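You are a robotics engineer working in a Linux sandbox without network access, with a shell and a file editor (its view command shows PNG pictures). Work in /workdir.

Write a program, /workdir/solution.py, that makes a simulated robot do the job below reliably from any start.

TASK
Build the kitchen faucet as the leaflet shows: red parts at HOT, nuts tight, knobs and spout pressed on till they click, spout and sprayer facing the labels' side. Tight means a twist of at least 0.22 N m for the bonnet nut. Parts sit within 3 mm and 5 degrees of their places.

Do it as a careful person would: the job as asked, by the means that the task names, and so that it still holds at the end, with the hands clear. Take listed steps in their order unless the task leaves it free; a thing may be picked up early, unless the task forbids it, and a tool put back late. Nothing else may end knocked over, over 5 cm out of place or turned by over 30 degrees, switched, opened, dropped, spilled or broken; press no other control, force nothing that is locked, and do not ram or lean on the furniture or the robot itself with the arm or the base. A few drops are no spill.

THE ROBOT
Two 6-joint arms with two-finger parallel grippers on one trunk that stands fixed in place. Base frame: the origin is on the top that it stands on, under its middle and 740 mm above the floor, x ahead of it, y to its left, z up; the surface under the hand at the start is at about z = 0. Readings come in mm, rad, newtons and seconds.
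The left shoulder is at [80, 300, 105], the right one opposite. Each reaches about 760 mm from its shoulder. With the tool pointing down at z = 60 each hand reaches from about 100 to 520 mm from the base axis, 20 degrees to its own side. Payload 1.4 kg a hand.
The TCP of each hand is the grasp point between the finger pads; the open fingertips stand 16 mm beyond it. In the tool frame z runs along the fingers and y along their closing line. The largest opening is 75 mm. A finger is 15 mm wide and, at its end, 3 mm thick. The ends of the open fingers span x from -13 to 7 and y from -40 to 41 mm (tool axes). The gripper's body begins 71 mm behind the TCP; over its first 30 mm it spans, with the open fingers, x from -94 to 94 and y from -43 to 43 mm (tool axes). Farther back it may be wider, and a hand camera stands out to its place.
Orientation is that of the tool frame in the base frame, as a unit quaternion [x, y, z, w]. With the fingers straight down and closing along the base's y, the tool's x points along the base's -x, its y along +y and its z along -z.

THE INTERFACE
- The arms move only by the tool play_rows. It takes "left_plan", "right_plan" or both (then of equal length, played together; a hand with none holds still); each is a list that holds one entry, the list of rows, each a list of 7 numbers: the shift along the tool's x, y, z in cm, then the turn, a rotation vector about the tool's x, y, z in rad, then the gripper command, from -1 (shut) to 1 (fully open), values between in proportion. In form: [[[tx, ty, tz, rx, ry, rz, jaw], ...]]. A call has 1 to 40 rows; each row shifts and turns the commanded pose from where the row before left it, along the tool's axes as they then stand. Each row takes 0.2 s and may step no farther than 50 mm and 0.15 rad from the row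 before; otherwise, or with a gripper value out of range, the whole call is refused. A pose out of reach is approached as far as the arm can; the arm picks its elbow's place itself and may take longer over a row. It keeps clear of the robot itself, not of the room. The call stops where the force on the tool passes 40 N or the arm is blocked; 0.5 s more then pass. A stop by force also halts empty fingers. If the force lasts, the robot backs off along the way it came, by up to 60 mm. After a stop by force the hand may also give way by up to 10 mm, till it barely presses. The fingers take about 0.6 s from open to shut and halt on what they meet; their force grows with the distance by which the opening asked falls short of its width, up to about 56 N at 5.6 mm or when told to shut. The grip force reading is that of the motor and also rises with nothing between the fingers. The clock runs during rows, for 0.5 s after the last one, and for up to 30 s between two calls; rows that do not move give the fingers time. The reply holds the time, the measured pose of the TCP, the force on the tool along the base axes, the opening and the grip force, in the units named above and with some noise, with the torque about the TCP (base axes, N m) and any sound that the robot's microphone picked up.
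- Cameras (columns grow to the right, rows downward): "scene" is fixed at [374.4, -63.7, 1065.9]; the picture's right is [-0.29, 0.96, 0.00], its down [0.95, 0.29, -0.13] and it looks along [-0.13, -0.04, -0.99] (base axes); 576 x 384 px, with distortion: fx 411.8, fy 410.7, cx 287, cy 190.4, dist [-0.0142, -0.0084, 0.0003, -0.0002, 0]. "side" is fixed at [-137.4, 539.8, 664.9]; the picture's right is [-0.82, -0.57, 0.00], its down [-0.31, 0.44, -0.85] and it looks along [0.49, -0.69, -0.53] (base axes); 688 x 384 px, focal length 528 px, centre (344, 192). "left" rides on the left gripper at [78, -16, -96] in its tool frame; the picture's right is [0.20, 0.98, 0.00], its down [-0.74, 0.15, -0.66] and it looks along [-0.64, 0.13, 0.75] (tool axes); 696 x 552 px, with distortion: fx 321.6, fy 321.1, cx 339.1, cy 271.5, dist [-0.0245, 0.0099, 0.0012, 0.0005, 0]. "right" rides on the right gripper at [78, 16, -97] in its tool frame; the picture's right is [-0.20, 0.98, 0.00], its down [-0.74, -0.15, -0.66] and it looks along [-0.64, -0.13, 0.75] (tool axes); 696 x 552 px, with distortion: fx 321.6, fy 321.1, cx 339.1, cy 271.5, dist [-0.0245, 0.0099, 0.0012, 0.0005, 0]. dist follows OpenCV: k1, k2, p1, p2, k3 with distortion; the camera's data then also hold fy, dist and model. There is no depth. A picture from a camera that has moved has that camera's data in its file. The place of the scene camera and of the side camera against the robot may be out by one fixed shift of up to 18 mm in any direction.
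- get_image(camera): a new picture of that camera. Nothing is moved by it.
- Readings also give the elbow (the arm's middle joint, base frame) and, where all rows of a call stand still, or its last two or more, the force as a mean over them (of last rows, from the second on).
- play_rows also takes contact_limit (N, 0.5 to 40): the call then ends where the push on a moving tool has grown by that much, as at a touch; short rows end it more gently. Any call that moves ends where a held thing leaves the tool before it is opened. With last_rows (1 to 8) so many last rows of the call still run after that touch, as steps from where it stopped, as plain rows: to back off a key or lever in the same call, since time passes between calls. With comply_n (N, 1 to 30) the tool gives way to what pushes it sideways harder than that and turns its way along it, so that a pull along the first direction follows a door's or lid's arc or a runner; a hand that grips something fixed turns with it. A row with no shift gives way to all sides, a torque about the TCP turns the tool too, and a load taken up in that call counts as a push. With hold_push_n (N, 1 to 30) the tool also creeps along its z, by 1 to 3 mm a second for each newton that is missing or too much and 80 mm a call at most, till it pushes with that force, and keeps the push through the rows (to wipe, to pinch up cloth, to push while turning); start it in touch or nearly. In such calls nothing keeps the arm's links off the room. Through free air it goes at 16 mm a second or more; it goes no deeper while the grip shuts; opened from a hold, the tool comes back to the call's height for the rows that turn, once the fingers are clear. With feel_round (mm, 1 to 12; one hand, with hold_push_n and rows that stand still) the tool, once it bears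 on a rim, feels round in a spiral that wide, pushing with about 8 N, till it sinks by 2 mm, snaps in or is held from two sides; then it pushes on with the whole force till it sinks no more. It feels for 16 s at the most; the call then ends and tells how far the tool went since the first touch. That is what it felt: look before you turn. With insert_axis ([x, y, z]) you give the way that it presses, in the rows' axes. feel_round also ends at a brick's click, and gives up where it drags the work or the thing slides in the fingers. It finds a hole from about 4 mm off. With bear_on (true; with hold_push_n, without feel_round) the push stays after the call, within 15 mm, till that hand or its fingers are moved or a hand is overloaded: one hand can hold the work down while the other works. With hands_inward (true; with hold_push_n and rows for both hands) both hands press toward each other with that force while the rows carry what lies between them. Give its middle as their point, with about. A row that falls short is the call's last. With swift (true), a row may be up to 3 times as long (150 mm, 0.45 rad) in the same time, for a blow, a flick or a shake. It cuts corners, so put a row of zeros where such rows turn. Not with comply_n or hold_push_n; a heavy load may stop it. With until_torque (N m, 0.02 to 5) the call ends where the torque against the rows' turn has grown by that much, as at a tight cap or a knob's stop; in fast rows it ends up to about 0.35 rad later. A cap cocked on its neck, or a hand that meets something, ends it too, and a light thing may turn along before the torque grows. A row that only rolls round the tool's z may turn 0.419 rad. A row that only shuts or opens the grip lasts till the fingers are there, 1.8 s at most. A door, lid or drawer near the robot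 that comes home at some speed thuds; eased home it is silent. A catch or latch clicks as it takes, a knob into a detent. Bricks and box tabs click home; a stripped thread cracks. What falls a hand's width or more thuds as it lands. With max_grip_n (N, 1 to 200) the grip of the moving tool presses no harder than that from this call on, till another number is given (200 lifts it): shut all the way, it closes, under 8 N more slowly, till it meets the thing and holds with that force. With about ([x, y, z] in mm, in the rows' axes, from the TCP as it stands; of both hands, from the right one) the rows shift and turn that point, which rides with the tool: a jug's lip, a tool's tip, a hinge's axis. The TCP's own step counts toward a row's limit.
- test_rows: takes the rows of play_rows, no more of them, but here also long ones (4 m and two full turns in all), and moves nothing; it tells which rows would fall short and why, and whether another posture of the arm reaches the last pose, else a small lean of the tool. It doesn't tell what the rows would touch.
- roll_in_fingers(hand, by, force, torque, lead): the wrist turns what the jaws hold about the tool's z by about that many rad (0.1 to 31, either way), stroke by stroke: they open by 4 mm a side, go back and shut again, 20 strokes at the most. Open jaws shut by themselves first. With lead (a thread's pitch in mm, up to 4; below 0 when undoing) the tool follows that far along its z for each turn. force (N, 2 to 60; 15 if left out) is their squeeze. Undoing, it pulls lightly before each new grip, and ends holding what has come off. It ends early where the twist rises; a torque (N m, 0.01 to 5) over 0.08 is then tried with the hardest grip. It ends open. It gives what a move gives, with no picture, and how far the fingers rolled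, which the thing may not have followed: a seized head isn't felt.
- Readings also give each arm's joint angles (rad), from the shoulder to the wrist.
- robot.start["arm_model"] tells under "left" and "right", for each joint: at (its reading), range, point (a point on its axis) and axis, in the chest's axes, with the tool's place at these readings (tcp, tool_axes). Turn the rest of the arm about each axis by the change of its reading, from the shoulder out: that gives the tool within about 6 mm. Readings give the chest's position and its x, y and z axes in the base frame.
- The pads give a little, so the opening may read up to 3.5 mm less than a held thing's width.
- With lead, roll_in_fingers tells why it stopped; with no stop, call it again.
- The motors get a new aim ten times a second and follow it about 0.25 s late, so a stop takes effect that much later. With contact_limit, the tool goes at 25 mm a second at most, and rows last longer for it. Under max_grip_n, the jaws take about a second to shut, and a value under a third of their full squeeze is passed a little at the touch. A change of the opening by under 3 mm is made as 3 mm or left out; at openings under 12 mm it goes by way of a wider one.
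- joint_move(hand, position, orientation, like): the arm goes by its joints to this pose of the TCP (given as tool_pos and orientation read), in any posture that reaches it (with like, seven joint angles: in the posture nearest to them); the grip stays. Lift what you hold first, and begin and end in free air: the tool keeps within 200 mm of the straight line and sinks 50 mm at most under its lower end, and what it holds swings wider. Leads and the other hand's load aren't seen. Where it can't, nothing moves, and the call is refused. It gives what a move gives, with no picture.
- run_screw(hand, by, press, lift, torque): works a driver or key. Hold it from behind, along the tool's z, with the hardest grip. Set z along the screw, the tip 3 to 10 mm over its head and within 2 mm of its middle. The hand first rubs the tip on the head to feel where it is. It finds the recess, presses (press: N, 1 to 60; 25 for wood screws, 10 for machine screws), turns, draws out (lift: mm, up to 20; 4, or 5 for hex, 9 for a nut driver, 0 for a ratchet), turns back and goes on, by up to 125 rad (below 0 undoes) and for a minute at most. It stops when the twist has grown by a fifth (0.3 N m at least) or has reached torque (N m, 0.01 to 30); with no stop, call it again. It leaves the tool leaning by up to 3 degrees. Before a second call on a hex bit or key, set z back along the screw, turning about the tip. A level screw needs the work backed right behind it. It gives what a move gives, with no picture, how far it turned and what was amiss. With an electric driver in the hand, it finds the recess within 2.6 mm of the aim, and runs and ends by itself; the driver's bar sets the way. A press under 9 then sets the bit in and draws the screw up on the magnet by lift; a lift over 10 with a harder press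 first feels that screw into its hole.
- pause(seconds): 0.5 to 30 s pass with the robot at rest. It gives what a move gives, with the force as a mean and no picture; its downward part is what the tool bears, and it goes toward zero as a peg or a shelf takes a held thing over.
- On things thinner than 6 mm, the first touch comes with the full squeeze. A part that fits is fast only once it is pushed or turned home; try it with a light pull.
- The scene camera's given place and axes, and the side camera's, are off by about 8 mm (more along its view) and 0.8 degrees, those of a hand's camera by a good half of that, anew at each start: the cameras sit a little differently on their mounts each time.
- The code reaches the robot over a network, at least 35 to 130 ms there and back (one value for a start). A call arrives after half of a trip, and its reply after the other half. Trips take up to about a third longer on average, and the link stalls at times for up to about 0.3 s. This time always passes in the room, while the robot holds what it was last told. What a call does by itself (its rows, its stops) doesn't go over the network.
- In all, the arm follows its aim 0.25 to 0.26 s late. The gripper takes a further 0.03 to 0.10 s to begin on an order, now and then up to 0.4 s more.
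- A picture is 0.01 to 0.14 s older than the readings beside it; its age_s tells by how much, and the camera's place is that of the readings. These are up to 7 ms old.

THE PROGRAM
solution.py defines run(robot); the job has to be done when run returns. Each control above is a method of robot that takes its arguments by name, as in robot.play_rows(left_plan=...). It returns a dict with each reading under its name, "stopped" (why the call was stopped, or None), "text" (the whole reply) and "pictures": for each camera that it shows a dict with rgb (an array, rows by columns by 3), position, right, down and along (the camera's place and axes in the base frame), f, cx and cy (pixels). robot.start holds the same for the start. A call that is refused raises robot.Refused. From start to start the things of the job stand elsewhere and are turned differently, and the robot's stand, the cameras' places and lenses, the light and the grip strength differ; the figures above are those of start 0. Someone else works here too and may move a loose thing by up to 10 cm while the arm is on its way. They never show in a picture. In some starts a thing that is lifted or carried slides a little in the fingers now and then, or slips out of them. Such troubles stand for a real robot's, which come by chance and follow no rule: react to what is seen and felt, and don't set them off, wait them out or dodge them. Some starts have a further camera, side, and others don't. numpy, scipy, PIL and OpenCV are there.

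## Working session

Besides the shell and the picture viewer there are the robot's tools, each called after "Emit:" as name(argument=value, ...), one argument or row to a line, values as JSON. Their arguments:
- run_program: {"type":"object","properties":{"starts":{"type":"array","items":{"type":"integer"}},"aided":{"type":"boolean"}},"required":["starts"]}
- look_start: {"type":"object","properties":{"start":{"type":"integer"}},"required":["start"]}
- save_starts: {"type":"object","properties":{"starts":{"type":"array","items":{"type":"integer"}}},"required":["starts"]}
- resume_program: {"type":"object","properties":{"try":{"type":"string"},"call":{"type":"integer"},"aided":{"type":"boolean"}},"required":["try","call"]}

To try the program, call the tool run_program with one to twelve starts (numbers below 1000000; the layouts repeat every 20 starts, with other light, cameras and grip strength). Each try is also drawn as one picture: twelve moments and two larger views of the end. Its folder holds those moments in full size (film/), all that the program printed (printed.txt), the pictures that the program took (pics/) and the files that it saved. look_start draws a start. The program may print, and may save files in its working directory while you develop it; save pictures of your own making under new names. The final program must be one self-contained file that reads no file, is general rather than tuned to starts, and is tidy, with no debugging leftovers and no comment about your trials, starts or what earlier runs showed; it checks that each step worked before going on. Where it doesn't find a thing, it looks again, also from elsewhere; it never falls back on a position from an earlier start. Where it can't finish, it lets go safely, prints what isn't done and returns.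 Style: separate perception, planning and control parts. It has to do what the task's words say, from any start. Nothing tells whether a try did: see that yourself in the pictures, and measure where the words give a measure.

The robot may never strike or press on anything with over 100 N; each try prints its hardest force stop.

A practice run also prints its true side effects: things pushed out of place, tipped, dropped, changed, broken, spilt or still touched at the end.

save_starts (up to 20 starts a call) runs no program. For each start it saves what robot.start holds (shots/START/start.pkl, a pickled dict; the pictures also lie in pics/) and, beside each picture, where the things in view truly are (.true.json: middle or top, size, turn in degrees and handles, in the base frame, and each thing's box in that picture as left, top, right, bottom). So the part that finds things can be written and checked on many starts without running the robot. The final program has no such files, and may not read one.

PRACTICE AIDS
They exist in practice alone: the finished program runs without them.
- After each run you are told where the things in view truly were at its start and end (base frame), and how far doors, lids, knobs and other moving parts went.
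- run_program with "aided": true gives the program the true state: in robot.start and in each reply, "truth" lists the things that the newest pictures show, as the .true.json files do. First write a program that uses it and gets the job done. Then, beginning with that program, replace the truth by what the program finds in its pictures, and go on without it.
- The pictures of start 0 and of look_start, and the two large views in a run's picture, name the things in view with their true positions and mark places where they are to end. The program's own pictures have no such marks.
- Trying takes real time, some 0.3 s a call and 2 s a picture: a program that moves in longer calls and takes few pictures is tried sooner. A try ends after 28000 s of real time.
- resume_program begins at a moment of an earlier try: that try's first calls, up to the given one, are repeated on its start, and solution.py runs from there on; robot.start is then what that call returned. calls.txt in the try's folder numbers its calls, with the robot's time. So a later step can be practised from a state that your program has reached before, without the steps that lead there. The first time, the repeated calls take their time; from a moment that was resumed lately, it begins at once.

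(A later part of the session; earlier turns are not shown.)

Emit:
run_program(
  starts=[526,527,528,529,530,531],
)

```text
start 526: the program ran to its end; ended at 3151 s after 1246 calls; force stops 0; side effects: none; picture: runs/044_start526/film.png
truly, at the start (base frame, mm): deck plate middle [255.0, -90.0, 13.0], turned -91.0 degrees; red cartridge middle [136.0, -14.0, 27.0], turned 162.0 degrees; blue cartridge middle [312.0, -138.0, 27.0], turned 3.0 degrees; spout ring middle [156.0, -229.0, 8.0], turned 108.0 degrees; side sprayer middle [271.0, -384.0, 66.0], turned -12.0 degrees; bonnet nut middle [277.0, 113.0, 6.0], turned 63.0 degrees; red knob middle [350.0, 92.0, 19.0], turned -63.0 degrees; bonnet nut middle [359.0, 214.0, 6.0], turned 15.0 degrees; blue knob middle [438.0, 207.0, 19.0], turned -39.0 degrees; spout middle [359.0, -287.0, 101.0], turned -162.0 degrees; panel cover middle [345.0, 345.0, 30.0], turned -180.0 degrees; cover rest middle [345.0, 345.0, 9.0], turned -90.0 degrees; faucet leaflet middle [569.0, -179.0, 133.0], turned -96.0 degrees; parts holder middle [325.0, -362.0, 15.0], turned -72.0 degrees; panel leaflet middle [614.0, 620.0, 133.0], turned -90.0 degrees
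truly, at the end (base frame, mm): deck plate middle [376.0, -94.0, 58.0], turned -90.0 degrees; red cartridge middle [192.0, 1.0, 10.0], turned 160.0 degrees; blue cartridge middle [375.0, -197.0, 80.0], turned -93.0 degrees; spout ring middle [375.0, -95.0, 78.0], turned -179.0 degrees; side sprayer middle [370.0, -267.0, 89.0], turned -90.0 degrees; bonnet nut middle [375.0, -197.0, 77.0], turned 14.0 degrees; red knob middle [350.0, 92.0, 19.0], turned -63.0 degrees; bonnet nut middle [359.0, 214.0, 6.0], turned 15.0 degrees; blue knob middle [375.0, -197.0, 107.0], turned -115.0 degrees; spout middle [316.0, -94.0, 149.0], turned -91.0 degrees; parts holder middle [325.0, -362.0, 15.0], turned -72.0 degrees; panel cover middle [345.0, 345.0, 30.0], turned -180.0 degrees
FAILED at [1] surveys 13 | seat red cartridge: the red cartridge can't be set down as it is held | seat red cartridge: the red cartridge can't be set down as it is held | seat red cartridge: the red cartridge can't be set down as it is held | seat red cartridge: the red cartridge can't be set down as it is held | seat red cartridge: the red cartridge can't be set down as it is held | seat red cartridge: the red cartridge can't be set down as i

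start 527: the program ran to its end; ended at 3911 s after 1415 calls; force stops 0; side effects: faucet sprayer on the floor; faucet plate was dropped, not set down; faucet cold knob was dropped, not set down; faucet spout was dropped, not set down; picture: runs/044_start527/film.png
truly, at the start (base frame, mm): deck plate middle [230.0, -209.0, 13.0], turned 64.0 degrees; red cartridge middle [431.0, -298.0, 27.0], turned 175.0 degrees; blue cartridge middle [162.0, 53.0, 27.0], turned -27.0 degrees; spout ring middle [73.0, -462.0, 8.0], turned -96.0 degrees; side sprayer middle [424.0, -627.0, 60.0], turned -159.0 degrees; bonnet nut middle [109.0, -97.0, 6.0], turned 112.0 degrees; red knob middle [355.0, -42.0, 19.0], turned -84.0 degrees; bonnet nut middle [266.0, -2.0, 6.0], turned 82.0 degrees; blue knob middle [491.0, -58.0, 19.0], turned 115.0 degrees; spout middle [374.0, -484.0, 101.0], turned 173.0 degrees; panel cover middle [345.0, 145.0, 30.0], turned -180.0 degrees; cover rest middle [345.0, 145.0, 9.0], turned -90.0 degrees; faucet leaflet middle [614.0, -325.0, 133.0], turned -90.0 degrees; panel leaflet middle [614.0, 420.0, 133.0], turned -90.0 degrees; parts holder middle [312.0, -537.0, 15.0], turned -97.0 degrees
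truly, at the end (base frame, mm): deck plate middle [374.0, -294.0, 58.0], turned 90.0 degrees; red cartridge middle [423.0, -228.0, 10.0], turned 152.0 degrees; blue cartridge middle [375.0, -396.0, 80.0], turned 90.0 degrees; spout ring middle [374.0, -295.0, 78.0], turned 54.0 degrees; side sprayer middle [420.0, -1161.0, -724.0], turned -163.0 degrees; bonnet nut middle [375.0, -397.0, 77.0], turned -110.0 degrees; red knob middle [355.0, -42.0, 19.0], turned -84.0 degrees; bonnet nut middle [266.0, -2.0, 6.0], turned 82.0 degrees; blue knob middle [375.0, -396.0, 107.0], turned -166.0 degrees; spout middle [316.0, -295.0, 149.0], turned -90.0 degrees; parts holder middle [311.0, -538.0, 15.0], turned -98.0 degrees
FAILED at [1, 16] surveys 20 | seat red cartridge: the fingers met something at the red cartridge | seat red cartridge: the red cartridge can't be set down as it is held | seat red cartridge: the red cartridge can't be set down as it is held | seat red cartridge: the red cartridge can't be set down as it is held | seat red cartridge: the red cartridge can't be set down as it is held | seat red cartridge: the red cartridge can't be set down as it i

start 528: the program ran to its end; ended at 4234 s after 1950 calls; force stops 0; side effects: none; picture: runs/044_start528/film.png
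truly, at the start (base frame, mm): deck plate middle [245.0, -21.0, 13.0], turned -124.0 degrees; red cartridge middle [419.0, 163.0, 27.0], turned 114.0 degrees; blue cartridge middle [445.0, -38.0, 27.0], turned 103.0 degrees; spout ring middle [213.0, -196.0, 8.0], turned -169.0 degrees; side sprayer middle [222.0, -293.0, 60.0], turned -175.0 degrees; bonnet nut middle [203.0, 143.0, 6.0], turned 111.0 degrees; red knob middle [232.0, 211.0, 19.0], turned 168.0 degrees; bonnet nut middle [304.0, 299.0, 6.0], turned 98.0 degrees; blue knob middle [600.0, 267.0, 19.0], turned 137.0 degrees; spout middle [440.0, -218.0, 101.0], turned -173.0 degrees; parts holder middle [393.0, -285.0, 15.0], turned -83.0 degrees; panel cover middle [345.0, 445.0, 30.0], turned -180.0 degrees; cover rest middle [345.0, 445.0, 9.0], turned -90.0 degrees; faucet leaflet middle [613.0, -15.0, 133.0], turned -89.0 degrees
truly, at the end (base frame, mm): deck plate middle [374.0, 6.0, 58.0], turned -90.0 degrees; red cartridge middle [375.0, 106.0, 80.0], turned -93.0 degrees; spout ring middle [375.0, 5.0, 78.0], turned -148.0 degrees; side sprayer middle [369.0, -167.0, 89.0], turned -90.0 degrees; bonnet nut middle [375.0, -97.0, 77.0], turned -128.0 degrees; red knob middle [375.0, 106.0, 107.0], turned -115.0 degrees; bonnet nut middle [375.0, 107.0, 77.0], turned 126.0 degrees; blue knob middle [375.0, -96.0, 107.0], turned -115.0 degrees; spout middle [316.0, 8.0, 149.0], turned -93.0 degrees; panel cover middle [345.0, 445.0, 30.0], turned 180.0 degrees; cover rest middle [345.0, 445.0, 9.0], turned -90.0 degrees
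DONE surveys 19 | seat blue knob: the fingers met something at the blue knob | seat spout: how the spout lies is not clear | face spout: the spout does not face the labels' side | face spout: the spout does not face the labels' side | face spout: the spout does not face the labels' side | seat side sprayer: stopped in row 5 (right hand): the arm was blocked (forearm on something outside); the comm | seat side sprayer: the side sprayer

start 529: the program ran to its end; ended at 4110 s after 1696 calls; force stops 0; side effects: none; picture: runs/044_start529/film.png
truly, at the start (base frame, mm): deck plate middle [252.0, -92.0, 13.0], turned -86.0 degrees; red cartridge middle [142.0, 152.0, 27.0], turned 33.0 degrees; blue cartridge middle [140.0, -129.0, 27.0], turned 132.0 degrees; spout ring middle [148.0, -210.0, 8.0], turned -169.0 degrees; side sprayer middle [247.0, -361.0, 60.0], turned 171.0 degrees; bonnet nut middle [259.0, 83.0, 6.0], turned -98.0 degrees; red knob middle [372.0, 122.0, 19.0], turned 8.0 degrees; bonnet nut middle [486.0, 163.0, 6.0], turned 136.0 degrees; blue knob middle [516.0, 240.0, 19.0], turned 180.0 degrees; spout middle [346.0, -284.0, 100.0], turned 157.0 degrees; panel cover middle [345.0, 345.0, 30.0], turned -180.0 degrees; cover rest middle [345.0, 345.0, 9.0], turned -90.0 degrees; faucet leaflet middle [559.0, -182.0, 133.0], turned -95.0 degrees; parts holder middle [272.0, -318.0, 15.0], turned -114.0 degrees; panel leaflet middle [614.0, 620.0, 133.0], turned -90.0 degrees
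truly, at the end (base frame, mm): deck plate middle [376.0, -94.0, 58.0], turned -90.0 degrees; red cartridge middle [375.0, 7.0, 80.0], turned 88.0 degrees; blue cartridge middle [375.0, -196.0, 80.0], turned 87.0 degrees; spout ring middle [375.0, -95.0, 78.0], turned 120.0 degrees; side sprayer middle [272.0, -256.0, 25.0], turned 62.0 degrees; bonnet nut middle [375.0, -197.0, 77.0], turned 8.0 degrees; red knob middle [375.0, 7.0, 107.0], turned 109.0 degrees; bonnet nut middle [375.0, 7.0, 77.0], turned 125.0 degrees; blue knob middle [375.0, -196.0, 107.0], turned -153.0 degrees; spout middle [316.0, -95.0, 149.0], turned -90.0 degrees; parts holder middle [271.0, -318.0, 15.0], turned -114.0 degrees; panel cover middle [345.0, 345.0, 30.0], turned 180.0 degrees
FAILED at [16] surveys 19 | seat bonnet nut: stopped in row 5 (right hand): the held thing left the tool; the commanded pose is now the me | seat spout ring: stopped in row 6 (right hand): the held thing left the tool; the commanded pose is now the me | seat spout: how the spout lies is not clear | seat spout: the fingers met something at the spout | seat spout: the spout does not go into its place | seat spout: the spout can't be set down as i

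start 530: the program ran to its end; ended at 4438 s after 1969 calls; force stops 0; side effects: none; picture: runs/044_start530/film.png
truly, at the start (base frame, mm): deck plate middle [218.0, -97.0, 13.0], turned -101.0 degrees; red cartridge middle [295.0, 71.0, 27.0], turned -148.0 degrees; blue cartridge middle [383.0, -111.0, 27.0], turned 167.0 degrees; spout ring middle [129.0, -224.0, 8.0], turned 180.0 degrees; side sprayer middle [192.0, -409.0, 60.0], turned 81.0 degrees; bonnet nut middle [121.0, 15.0, 6.0], turned 89.0 degrees; red knob middle [390.0, 66.0, 19.0], turned -164.0 degrees; bonnet nut middle [26.0, 105.0, 6.0], turned -134.0 degrees; blue knob middle [277.0, 158.0, 19.0], turned 77.0 degrees; spout middle [365.0, -388.0, 101.0], turned 157.0 degrees; panel cover middle [295.0, 295.0, 30.0], turned -180.0 degrees; cover rest middle [295.0, 295.0, 9.0], turned -90.0 degrees; faucet leaflet middle [558.0, -119.0, 133.0], turned -87.0 degrees; parts holder middle [290.0, -422.0, 15.0], turned -113.0 degrees; panel leaflet middle [564.0, 570.0, 133.0], turned -90.0 degrees
truly, at the end (base frame, mm): deck plate middle [324.0, -145.0, 58.0], turned -90.0 degrees; blue cartridge middle [325.0, -246.0, 80.0], turned 87.0 degrees; spout ring middle [324.0, -145.0, 78.0], turned -45.0 degrees; side sprayer middle [320.0, -317.0, 89.0], turned -91.0 degrees; bonnet nut middle [325.0, -247.0, 77.0], turned 84.0 degrees; red knob middle [325.0, -44.0, 107.0], turned -40.0 degrees; bonnet nut middle [325.0, -43.0, 77.0], turned 163.0 degrees; blue knob middle [325.0, -246.0, 107.0], turned -27.0 degrees; spout middle [266.0, -142.0, 149.0], turned -93.0 degrees; parts holder middle [291.0, -422.0, 15.0], turned -113.0 degrees; panel cover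 middle [294.0, 295.0, 30.0], turned 180.0 degrees
DONE surveys 20 | seat red knob: the fingers met something at the red knob | seat red knob: the fingers met something at the red knob | seat red knob: the fingers met something at the red knob | seat red knob: the fingers met something at the red knob | seat blue knob: the blue knob does not go into its place | seat blue knob: the blue knob does not go into its place | seat blue knob: the blue knob does not go into its place | seat sp

start 531: the program ran to its end; ended at 4561 s after 1730 calls; force stops 0; side effects: faucet sprayer on the floor; picture: runs/044_start531/film.png
truly, at the start (base frame, mm): deck plate middle [254.0, -13.0, 13.0], turned -66.0 degrees; red cartridge middle [361.0, 159.0, 27.0], turned -18.0 degrees; blue cartridge middle [493.0, 222.0, 27.0], turned -111.0 degrees; spout ring middle [260.0, -185.0, 8.0], turned -101.0 degrees; side sprayer middle [378.0, -395.0, 60.0], turned 140.0 degrees; bonnet nut middle [101.0, 79.0, 6.0], turned -12.0 degrees; red knob middle [441.0, -24.0, 19.0], turned 25.0 degrees; bonnet nut middle [224.0, 228.0, 6.0], turned -171.0 degrees; blue knob middle [451.0, 141.0, 19.0], turned 6.0 degrees; spout middle [347.0, -256.0, 101.0], turned 166.0 degrees; panel cover middle [345.0, 395.0, 30.0], turned -180.0 degrees; cover rest middle [345.0, 395.0, 9.0], turned -90.0 degrees; parts holder middle [279.0, -302.0, 15.0], turned -104.0 degrees; faucet leaflet middle [604.0, -114.0, 133.0], turned -88.0 degrees; panel leaflet middle [614.0, 670.0, 133.0], turned -90.0 degrees
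truly, at the end (base frame, mm): deck plate middle [375.0, -46.0, 58.0], turned -89.0 degrees; red cartridge middle [375.0, 56.0, 80.0], turned 90.0 degrees; blue cartridge middle [375.0, -146.0, 80.0], turned -93.0 degrees; spout ring middle [375.0, -45.0, 78.0], turned -106.0 degrees; side sprayer middle [428.0, -771.0, -724.0], turned -168.0 degrees; bonnet nut middle [375.0, -147.0, 77.0], turned -70.0 degrees; red knob middle [375.0, 56.0, 107.0], turned 62.0 degrees; bonnet nut middle [375.0, 57.0, 77.0], turned -155.0 degrees; blue knob middle [375.0, -146.0, 107.0], turned -24.0 degrees; spout middle [316.0, -47.0, 149.0], turned -88.0 degrees; panel cover middle [345.0, 395.0, 30.0], turned -180.0 degrees; cover rest middle [345.0, 395.0, 9.0], turned -90.0 degrees
FAILED at [16] surveys 22 | seat blue cartridge: the blue cartridge can't be set down as it is held | seat spout ring: stopped in row 3 (left hand): the arm was blocked (forearm on something outside); the command | seat spout ring: stopped in row 3 (left hand): the arm was blocked (forearm on something outside); the command | seat spout ring: stopped in row 5 (left hand): the held thing left the tool; the commanded pose is now the mea | seat si
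```

```bash
cd /workdir && ls && ls runs | tail -20 && wc -l src/*.py
```

```text
build.py
crop
dev
lg
mont.py
pics
runs
shots
solution.py
src
start0
tmp
039_start415
039_start419
040_start406
040_start414
040_start415
040_start419
041_start520
041_start521
041_start522
041_start523
041_start524
041_start525
042_start523
043_start524
044_start526
044_start527
044_start528
044_start529
044_start530
044_start531
    16 src/00_head.py
   118 src/10_geometry.py
   200 src/15_solids.py
    70 src/20_kit.py
   171 src/22_arm_model.py
   110 src/30_view.py
   146 src/32_belief.py
   293 src/34_world.py
   329 src/36_find.py
   179 src/45_parts.py
   264 src/50_plan.py
   182 src/60_arm.py
   515 src/70_job.py
  2593 total
```

```bash
cd /workdir && cat src/70_job.py
```

```text
# ======================================================================================
# Control: looking, taking and setting down
# ======================================================================================

class Placing:
    """A held part and the pose on a parent that it is to reach."""

    def __init__(self, world, part, parent, goal):
        self.world, self.part, self.parent, self.goal = world, part, parent, goal

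    def offset(self, unknowns=None):
        """Where the part is, seen from its goal."""
        return (inverse(self.world.frame(self.parent, unknowns) @ self.goal) @ self.world.frame(self.part, unknowns))[:3, 3]

    def tool(self, height, aside=np.zeros(3), turned=np.eye(4)):
        """The tool's pose that has the part so high over its goal."""
        return pose(aside + height * UP) @ self.world.frame(self.parent) @ self.goal @ turned @ inverse(self.world.seat(self.part))

    def search(self):
        """Places to try, beside the goal: a camera is least sure along its line of sight."""
        ahead = unit((self.world.frame(self.part) - self.world.camera(self.world.postures[self.part.parent]))[:3, 3] * [1, 1, 0])
        pattern = np.array([(0, 0), (0, 0), (1, 0), (-1, 0), (0, 1), (0, -1), (2, 0), (-2, 0)])
        return 1.8 * pattern @ [ahead, np.cross(UP, ahead)]

    def entered(self):
        """Whether the part has come to rest in its seat. That, or a rest on the rim, says more about where it is."""
        offset, entry = self.offset(), self.part.entry
        if np.linalg.norm(offset[:2]) > 8:
            return False
        inside = offset[2] < max(entry - 6, entry / 2)
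        if inside:
            self.world.belief.learn(lambda x: self.offset(x)[:2], np.zeros(2), 0.5)
        elif offset[2] < entry + 6:
            self.world.belief.learn(lambda x: self.offset(x)[2:], np.array([entry]), 0.5)
        return inside

    def rocking(self, size, rise=0.0):
        """Poses of the tool that rock the part about its axis and a little across it, rising by so much."""
        angles, reach = np.linspace(0, 2 * np.pi, 10 + 8 * size), np.linalg.norm(self.part.points[:, :2], axis=1).max()
        turns = size * np.c_[0.01 * np.sin(2 * angles), 0.01 * np.sin(3 * angles), 1.5 / reach * np.sin(angles)]
        heights = self.offset()[2] + np.linspace(0, rise, len(turns))
        return [self.tool(height, turned=spin(*vector)) for height, vector in zip(heights, turns)]


class Handler:
    """Moves parts with whichever arm suits, one arm at a time."""
    HOLD_DOUBT = np.array([1.2, 0.5, 1.2, 1.2 * DEG, 2 * DEG, 1.5 * DEG])

    def __init__(self, robot, kit):
        self.world, self.kit = World(robot.start), kit
        self.arms = {hand: Arm(robot, self.world, hand) for hand in HANDS}
        self.finder, self.planner = Finder(self.world, kit), Planner(self.world)
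        self.surveys, self.stale, self.seated, self.origins, self.holder_failed = 0, True, set(), {}, False

    def travel(self, arm, goal, opening=None):
        opening = arm.opening if opening is None else opening
        postures, rooms = zip(*Space(self.world, arm.hand).route(goal, max(arm.gap(), opening)))
        if min(rooms) < -6:
            raise Mishap("there is no free way")
        arm.opening = opening
        arm.follow(postures, [np.clip(15 + room, 15, 45) for room in rooms])

    def park(self, hand):
        if np.abs(self.world.joints(hand) - parked(hand)).max() > 0.1:
            self.travel(self.arms[hand], parked(hand), None if self.world.held_by(hand) else FULL_GAP)

    def use(self, hand):
        self.park(OTHER[hand])
        return self.arms[hand]

    def survey(self, part):
        """Looks over the whole table with both hands' cameras, and closely at a part if that is in doubt."""
        views, first = [], self.surveys == 0
        for hand in sorted(HANDS, key=lambda hand: np.abs(self.world.joints(hand) - parked(hand)).max() < 0.1):
            arm, postures, pictures = self.arms[hand], survey_postures(hand, self.surveys), []
            if first:
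                arm.follow(raised(hand, self.world.joints(hand), (80, 160, 230)))
            else:
                self.travel(arm, postures[0], FULL_GAP)
            for posture in postures:
                arm.follow([posture])
                pictures.append(arm.picture())
            if first:
                self.world.measure_mount(hand, pictures)
            views += [self.world.view(hand, picture) for picture in pictures]
        self.finder.take_stock(views)
        self.surveys, self.stale = self.surveys + 1, False
        if part in self.finder.doubted:
            self.inspect(part, views)

    def inspect(self, part, views):
        """Looks at a part that may have fallen from one side after another, until two searches agree."""
        world, finder, eyes = self.world, self.finder, []
        for _ in range(5):
            frame = world.frame(part) if part in world.things else pose(finder.last[part][:3, 3] * [1, 1, 0])
            choice = self.planner.viewing(carry(frame, part.shape.middle), 70 + part.shape.radius, eyes)
            if not np.isfinite(choice.cost):
                break
            arm = self.use(choice.hand)
            self.travel(arm, arm.readings_for(choice.goal), FULL_GAP)
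            finder.lose(part)
            views.append(self.watch(arm))
            eyes.append(views[-1].camera[:3, 3])
            found = finder.find(part, views)
            finder.map_clutter(views)
            if found and len(eyes) > 1 and part.lies_alike(frame, world.frame(part)):
                finder.doubted.remove(part)
                return
        raise Mishap(f"how the {part.name} lies is not clear")

    def watch(self, arm, focus=None):
        """Takes a picture and measures what is held, what is near the hand, and the thing of interest."""
        world, view, held = self.world, arm.look(), self.world.held_by(arm.hand)
        if held:
            self.check_hold(arm, view, held)
        for thing in sorted(world.things, key=lambda thing: (thing is not self.kit.body, thing.parent is None)):
            near = thing.shape.distance(carry(inverse(world.frame(thing)), arm.pose()[None, :3, 3]), 200)[0] < 170
            if near and thing not in (held, focus) and world.sight(view, thing) > 0.2:
                loose = thing.parent is None and thing is not self.kit.body
                if loose:
                    world.belief.loosen(thing, doubt(1, 0, 0, 1))
                fit = world.measure(view, thing)
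                self.stale |= loose and fit.share > 0.6 and fit.support < 0.35
        if focus:
            spreads = (doubt(0.3, 0.5, 0.3, 2), doubt(2, 4, 2, 10)) if focus.parent else (doubt(2, 0, 0, 2), doubt(12, 0.5, 0.5, 15))
            if not self.refit(view, focus, spreads) and focus not in self.seated and world.sight(view, focus) > 0.15:
                self.finder.doubted.add(focus)
                raise Mishap(f"the {focus.name} is not where it was")
        return view

    def refit(self, view, thing, spreads):
        """Measures a thing that may have moved; tells whether it was found."""
        found = self.world.follow(view, thing, spreads)
        keyed = thing in self.kit.keyed and (thing.parent in HANDS or thing.parent is None and upright(self.world.frame(thing)))
        if found and keyed and self.world.better_yaw(view, thing):
            self.world.follow(view, thing, [spreads[0] + doubt(0, 0, 0, 3)])
        return found

    def check_hold(self, arm, view, part):
        """Measures how a part sits in the fingers: it may have slid, or swung about their closing line."""
        if not arm.holds(part):
            raise Mishap(f"the {part.name} has left the fingers")
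        wide = self.HOLD_DOUBT * [4, 1, 4, 1, 3, 2]
        if not self.refit(view, part, (self.HOLD_DOUBT / 2, wide, wide * [2, 1, 2, 2, 1.5, 1.5])):
            hold = self.world.seat(part)
            frames = [spin(y=angle) @ hold for angle in np.arange(-48, 49, 12) * DEG]
            if not locate(self.world, part, [Guesses(frames, wide)], [view], Finder.LEAST, arm.hand):
                self.world.put(part, hold, self.HOLD_DOUBT, arm.hand)

    def over(self, arm, part, tool):
        """Postures that lead straight up from a pose of the tool until the fingers are clear of a part."""
        top = carry(self.world.frame(part), part.points)[:, 2].max()
        height = max(top + 18 - carry(tool, FINGER_TIP)[2], 30)
        return raised(arm.hand, arm.readings_for(tool), np.linspace(0, height, int(height / 30) + 2)[1:])

    def reach(self, part, plan, place=None):
        """Brings the open jaws round a part as a plan chooses; the plan is made anew after each look from above."""
        def target():
            return (place() if place else self.world.frame(part)) @ choice.grip.tool @ shift(y=choice.grip.aside)

        def turn_from(tool):
            return np.linalg.norm(difference(target(), tool)[3:])

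        choice = plan()
        for number in range(4):
            if not np.isfinite(choice.cost):
                break
            arm, self.planner.tried = self.use(choice.hand), (choice.hand, part, target())
            self.travel(arm, self.over(arm, part, target())[-1], part.opening)
            self.watch(arm, part)
            before, choice = target(), plan()
            if not np.isfinite(choice.cost) or choice.hand != arm.hand or (number < 2 and turn_from(before) > 35 * DEG):
                continue
            way, self.planner.tried = self.over(arm, part, target()), (choice.hand, part, target())
            self.travel(arm, way[-1])
            for joints in way[-2::-1]:
                arm.line(self.world.tool(Posture(arm.hand, joints)))
            hover, before = self.world.tool(Posture(arm.hand, way[0])) @ inverse(target()), target()
            arm.settle(hover @ target(), 1.5)
            self.watch(arm, part)
            if turn_from(before) > 15 * DEG:
                choice = plan()
                continue
            arm.settle(hover @ target(), 1.2)
            if arm.feel_to(target()) > 5:
                raise Mishap(f"the fingers met something at the {part.name}")
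            return arm, choice
        raise Mishap(f"no hand gets at the {part.name}")

    def close_on(self, arm, part, grip, force=200.0):
        arm.set_opening(0, force)
        if abs(arm.gap() - part.width - grip.wider) > 4:
            raise Mishap(f"the jaws missed the {part.name}")

    def take(self, part, plan):
        """Grips a part; from then on it rides with the hand."""
        arm, choice = self.reach(part, plan)
        self.close_on(arm, part, choice.grip)
        hold = inverse(arm.pose()) @ self.world.frame(part)
        self.world.put(part, shift(y=-(hold @ choice.grip.tool)[1, 3]) @ hold, self.HOLD_DOUBT, arm.hand)
        return arm, choice

    def lift(self, arm, part, parent):
        """Lifts a part that stood on a parent; from under an edge it is first drawn out. Tells whether it came."""
        way, hold = np.zeros(3) if parent else Space(self.world, arm.hand).way_out(part), self.world.seat(part)
        stood = pose(way) @ self.world.frame(part)
        height = part.rise if upright(stood) and stood[2, 3] < 5 else max(part.rise, part.clear)
        if way.any() and not arm.drag(way):
            return False
        arm.borne = part.weight
        arm.line(shift(z=height) @ stood @ inverse(hold), 6.0)
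        self.watch(arm)
        moved, tip = inverse(hold) @ self.world.seat(part), carry(inverse(hold), FINGER_TIP)
        slid = np.linalg.norm(carry(moved @ spin(z=-heading(moved)), tip) - tip) > 6
        if slid:
            arm.feel_to(stood @ inverse(hold))
        return not slid

    def draw_out(self, arm, part):
        """Rocks a part up out of its hole; the light holder comes along while it cants. Tells whether it came alone."""
        world, holder = self.world, self.kit.holder
        placing = Placing(world, part, None, pose(world.frame(part)[:3, 3]) @ spin(z=heading(world.frame(part))))
        stood, arm.borne = holder in world.things and world.frame(holder), part.weight
        if stood is not False:
            self.origins[part] = inverse(stood) @ placing.goal
        for size in (2, 3, 4):
            for rise in (8, 14):
                arm.trace(placing.rocking(size, rise))
            arm.line(placing.tool(part.clear + 4), 6.0)
            view = self.watch(arm)
            if stood is False or not self.refit(view, holder, (doubt(3, 0.3, 0.3, 3), doubt(6, 18, 3, 6))):
                return True
            risen = carry(world.frame(holder), holder.points)[:, 2].min() > 6 or tilt(world.frame(holder)) > 6 * DEG
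            if not risen:
                return True
            arm.feel_to(placing.tool(0))
            world.put(holder, stood, doubt(4, 0.1, 0.1, 4))
        return False

    def pick_up(self, part, goals):
        """Takes a part in a grip that suits some goals, and lifts it clear of where it stood."""
        parent = part.parent
        arm, _ = self.take(part, lambda: self.planner.carrying(part, goals))
        in_hole = not part.stands and tilt(self.world.frame(part)) < 40 * DEG
        if not (self.draw_out(arm, part) if in_hole else self.lift(arm, part, parent)):
            self.let_go(arm, part, self.world.frame(part))
            raise Mishap(f"the {part.name} is stuck, or slid in the fingers")
        return arm

    def set_down(self, arm, part, goals):
        """Lowers the held part into the handiest of some goals; gives its pose there."""
        hold = self.world.seat(part)
        costs = self.planner.placing_costs(arm.hand, part, inverse(hold)[None], goals)[0]
        if not np.isfinite(costs).any():
            raise Mishap(f"the {part.name} can't be set down as it is held")
        goal, lean = np.unravel_index(costs.argmin(), costs.shape)
        placing = Placing(self.world, part, goals.parent, goals.frames[goal] @ inverse(hold) @ LEANS[lean] @ hold)
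        self.travel(arm, raised(arm.hand, arm.readings_for(placing.tool(part.clear)), (0, 16))[-1])
        self.watch(arm)
        arm.line(placing.tool(part.clear if goals.parent else 10))
        if not (self.insert(arm, placing) if goals.parent else arm.feel_to(placing.tool(-2), 3.5) < 15):
            arm.line(placing.tool(part.clear))
            raise Mishap(f"the {part.name} does not go into its place")
        return self.world.frame(goals.parent) @ goals.frames[goal]

    def insert(self, arm, placing):
        """Lines a part up by sight and lowers it; where it lands on the rim it is lifted and tried again nearby."""
        hover = placing.part.entry + 6
        for number, aside in enumerate(placing.search()):
            arm.line(placing.tool(hover, aside))
            for tolerance in (0.7,) if number else (1.5, 0.7):
                arm.settle(placing.tool(hover, aside), tolerance)
                self.watch(arm)
            arm.settle(placing.tool(hover, aside), 0.7)
            if np.linalg.norm(difference(arm.pose(), placing.tool(hover, aside)) * [1, 1, 0.3, 100, 100, 100]) > 8:
                break
            for size in range(4):
                if size:
                    arm.trace(placing.rocking(size), -5 * UP, until_torque=0.25)
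                arm.feel_to(placing.tool(-2, aside * (size == 0)), 3.5)
                self.watch(arm)
                if not placing.entered():
                    break
                if placing.offset()[2] < 2.4:
                    return True
        return False

    def let_go(self, arm, part, frame, parent=None):
        """Leaves the held part where it should now be on a parent, and looks at it as the fingers draw clear."""
        arm.borne = 0.0
        arm.bear_down(0.0)
        self.world.put(part, frame, doubt(1, 1.5, 1, 3) if parent else doubt(2, 0.3, 0.3, 3), parent)
        arm.set_opening(max(part.parting, arm.gap() + 8))
        centres, radii = gripper_balls(arm.hand, round(arm.opening))
        rising = inverse(self.world.frame(part)) @ np.array([shift(z=height) for height in range(10, 90, 8)]) @ arm.pose()
        if not part.stands and (part.shape.distance(carry(rising, centres), 40) - radii).min() < 0:
            arm.line(arm.pose() @ shift(z=-35), 10.0)
        way = self.over(arm, part, arm.pose())
        for number, joints in enumerate(way):
            arm.line(self.world.tool(Posture(arm.hand, joints)), 10.0)
            if number == 0:
                self.watch(arm, part)

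    def put_away(self, arm, part):
        """Gives the held part a safe place: a free hole of the holder if it needs one, or a free spot of the table."""
        holes, self.holder_failed = [] if part.stands or self.holder_failed else self.finder.holes(), True
        goals = self.planner.holder_places(part, self.kit.holder, holes, self.origins) if holes else self.planner.resting_places(part)
        frame = self.set_down(arm, part, goals)
        self.holder_failed = False
        self.let_go(arm, part, frame)

    def back_off(self, arm):
        """After a mishap: opens an empty hand a little, and lifts it straight out of wherever it is."""
        arm.borne = 0.0
        arm.bear_down(0.0)
        if arm.opening == 0:
            arm.set_opening(min(arm.gap() + 12, FULL_GAP))
        for joints in raised(arm.hand, self.world.joints(arm.hand), (20, 45)) if arm.pose()[2, 3] < 280 else ():
            arm.line(self.world.tool(Posture(arm.hand, joints)), 10.0)


def swung(axis, tool, angle, pace):
    """Poses that turn a tool about the z of a frame, by at most pace rad each."""
    angles = np.linspace(0, angle, int(np.ceil(abs(angle) / pace)) + 1)[1:]
    return [axis @ spin(z=yaw) @ inverse(axis) @ tool for yaw in angles]


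# ======================================================================================
# The job
# ======================================================================================

class Builder(Handler):
    """Goes through the leaflet's steps, checking each, and trying it again where it failed."""
    SNUG, TIGHT, TRIES = 0.15, 0.45, 8

    def __init__(self, robot):
        super().__init__(robot, Kit())
        self.depths = {}

    def offset(self, part):
        """How far a part is off its seat: across and up in mm, leaning and turned in rad."""
        error = inverse(self.world.frame(self.kit.body) @ part.seat) @ self.world.frame(part)
        yaw = wrap(heading(error), part.symmetry) if part.symmetry else 0.0
        return np.linalg.norm(error[:2, 3]), error[2, 3] + self.depths.get(part, 0.0), tilt(error), yaw

    def home(self, part):
        """The pose on the body that a part has if it sits right, turned as it is now."""
        yaw = heading(inverse(self.world.frame(self.kit.body)) @ self.world.frame(part))
        return part.seat @ shift(z=-self.depths.get(part, 0.0)) @ spin(z=yaw)

    def leave(self, arm, part):
        """Lets go of a part on its seat and checks that it sits right; from then on it serves as a landmark."""
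        self.let_go(arm, part, self.home(part), self.kit.body)
        across, up, lean, _ = self.offset(part)
        if across > 3 or abs(up) > 3.5 or lean > 5 * DEG:
            raise Mishap(f"the {part.name} does not sit right")
        self.world.put(part, self.home(part), doubt(0.4, 1, 0.5, 1.5), self.kit.body)
        self.seated.add(part)

    def seat(self, part):
        """Brings a part onto its seat; by way of the table if no hand can do that at once."""
        if part in self.depths:
            return
        goals = Goals(self.kit.body, part.seat @ part.turns)
        if not part.stands:
            goals = Goals(self.kit.body, part.seat @ np.array([spin(z=yaw) for yaw in YAWS]), (YAWS > 0) + 0.3 * np.abs(wrap(YAWS)))
        self.relay(part, goals)
        arm = self.pick_up(part, goals)
        arm.snapped = False
        self.set_down(arm, part, goals)
        if arm.snapped:
            self.depths[part] = self.kit.SNAP_TRAVEL
        self.leave(arm, part)

    def relay(self, part, goals):
        """Moves a part, or turns it over, on the table where that eases its way to the goals."""
        for _ in range(3):
            direct, fallen = self.planner.carrying(part, goals).cost, not upright(self.world.frame(part))
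            if direct < 5:
                return
            stopovers = self.planner.stopovers(part, goals)
            if not len(stopovers.frames) or self.planner.carrying(part, stopovers).cost + 1 >= direct:
                return
            arm = self.pick_up(part, stopovers)
            self.let_go(arm, part, self.set_down(arm, part, stopovers))
            if not fallen:
                return
            self.finder.doubted.add(part)
            self.survey(part)

    def face(self, part):
        """Swivels a seated part until it faces the labels' side."""
        for _ in range(6):
            if abs(self.offset(part)[3]) < 2.5 * DEG:
                return
            arm, choice = self.take(part, lambda: self.planner.turning(part, self.world.frame(part), -self.offset(part)[3]))
            arm.trace(swung(self.world.frame(part), arm.pose(), choice.goal, 0.08))
            self.leave(arm, part)
        raise Mishap(f"the {part.name} does not face the labels' side")

    def tighten(self, nut):
        """Screws a nut down, stroke by stroke: quickly in a light grip until it is snug, then slowly in a hard one."""
        def axis():
            return self.world.frame(self.kit.body) @ nut.seat @ shift(z=1.5 - self.kit.NUT_TRAVEL)

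        def go_back():
            arm.bear_down(0.0)
            arm.set_opening(nut.opening)
            turned = wrap(heading(inverse(axis()) @ arm.pose() @ inverse(start) @ axis()) - choice.goal / 2) + choice.goal / 2
            arm.trace(swung(axis(), start, turned, 0.13)[-2::-1] + [start])
            return abs(turned)

        self.world.belief.loosen(nut, doubt(0, 2, 0, 0))
        arm, choice = self.reach(nut, lambda: self.planner.turning(nut, axis(), -210 * DEG), axis)
        start, total, tight = axis() @ choice.grip.tool, 0.0, False
        while total < 12 * np.pi and not tight:
            self.close_on(arm, nut, choice.grip, 25.0)
            snug = not arm.trace(swung(axis(), start, choice.goal, 0.11), -1.5 * UP, until_torque=self.SNUG)
            total += max(go_back(), 0.5)
            if snug:
                self.close_on(arm, nut, choice.grip)
                tight = not arm.trace(swung(axis(), start, max(choice.goal, -0.9), 0.025), -1.5 * UP, until_torque=self.TIGHT)
                total += go_back()
        self.depths[nut] = self.kit.NUT_TRAVEL
        self.leave(arm, nut)
        if not tight:
            raise Mishap("a bonnet nut does not get tight")

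    def press(self, part):
        """Presses a seated part down, harder and harder, until it clicks."""
        if part in self.depths:
            return
        arm, _ = self.take(part, lambda: self.planner.pressing(part))
        arm.snapped, start = False, arm.pose()
        for lift in (0, 6):
            if lift and not arm.snapped:
                arm.line(shift(z=lift) @ start, 3.0, 8 * UP)
                arm.line(start, 3.0)
            for push in np.linspace(0, PRESS, 6)[1:]:
                if not arm.snapped:
                    arm.bear_down(push)
            arm.bear_down(0.0)
        if arm.snapped:
            self.depths[part] = self.kit.SNAP_TRAVEL
        self.leave(arm, part)
        if part not in self.depths:
            raise Mishap(f"the {part.name} does not click")

    def steps(self):
        kit = self.kit
        return ([(self.seat, part) for part in (kit.plate, *kit.cartridges)]
                + [(step, nut) for nut in kit.nuts for step in (self.seat, self.tighten)]
                + [(step, part) for part in kit.knobs for step in (self.seat, self.press)]
                + [(self.seat, kit.ring), (self.seat, kit.spout), (self.face, kit.spout), (self.press, kit.spout),
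                   (self.face, kit.spout), (self.seat, kit.sprayer), (self.face, kit.sprayer)])

    def recover(self):
        """Frees the hands after a mishap, without dropping what they hold."""
        for arm in self.arms.values():
            part = self.world.held_by(arm.hand)
            if part and part in self.seated:
                self.let_go(arm, part, self.home(part), self.kit.body)
            elif part and arm.holds(part):
                self.put_away(arm, part)
            else:
                if part:
                    self.finder.lose(part)
                    self.finder.doubted.add(part)
                self.stale |= arm.pose()[2, 3] < 280
                self.back_off(arm)

    def attempt(self, step, part):
        """Does one step; after a mishap it frees the hands, looks round anew if need be, and tries again."""
        for number in range(self.TRIES):
            try:
                if number:
                    self.recover()
                if self.stale or part not in self.world.things or part in self.finder.doubted:
                    self.survey(part)
                for thing in (self.kit.body, part):
                    if thing not in self.world.things:
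                        self.stale = True
                        raise Mishap(f"the {thing.name} is not to be seen")
                step(part)
                self.planner.shunned, self.planner.tried = [], None
                return True
            except TROUBLES as trouble:
                print(f"{step.__name__} {part.name}: {trouble}")
                self.planner.shun()
        return False

    def clear_away(self):
        """Frees the hands and parks them."""
        for _ in range(self.TRIES):
            try:
                if any(self.world.held_by(hand) for hand in HANDS):
                    self.recover()
                for hand in HANDS:
                    self.park(hand)
                return
            except TROUBLES as trouble:
                print(f"parking: {trouble}")

    def build(self):
        steps = self.steps()
        while steps and self.attempt(*steps[0]):
            steps.pop(0)
        self.clear_away()
        print("Not done: " + ", ".join(f"{step.__name__} {part.name}" for step, part in steps) if steps else "The faucet is built.")


def run(robot):
    Builder(robot).build()
```

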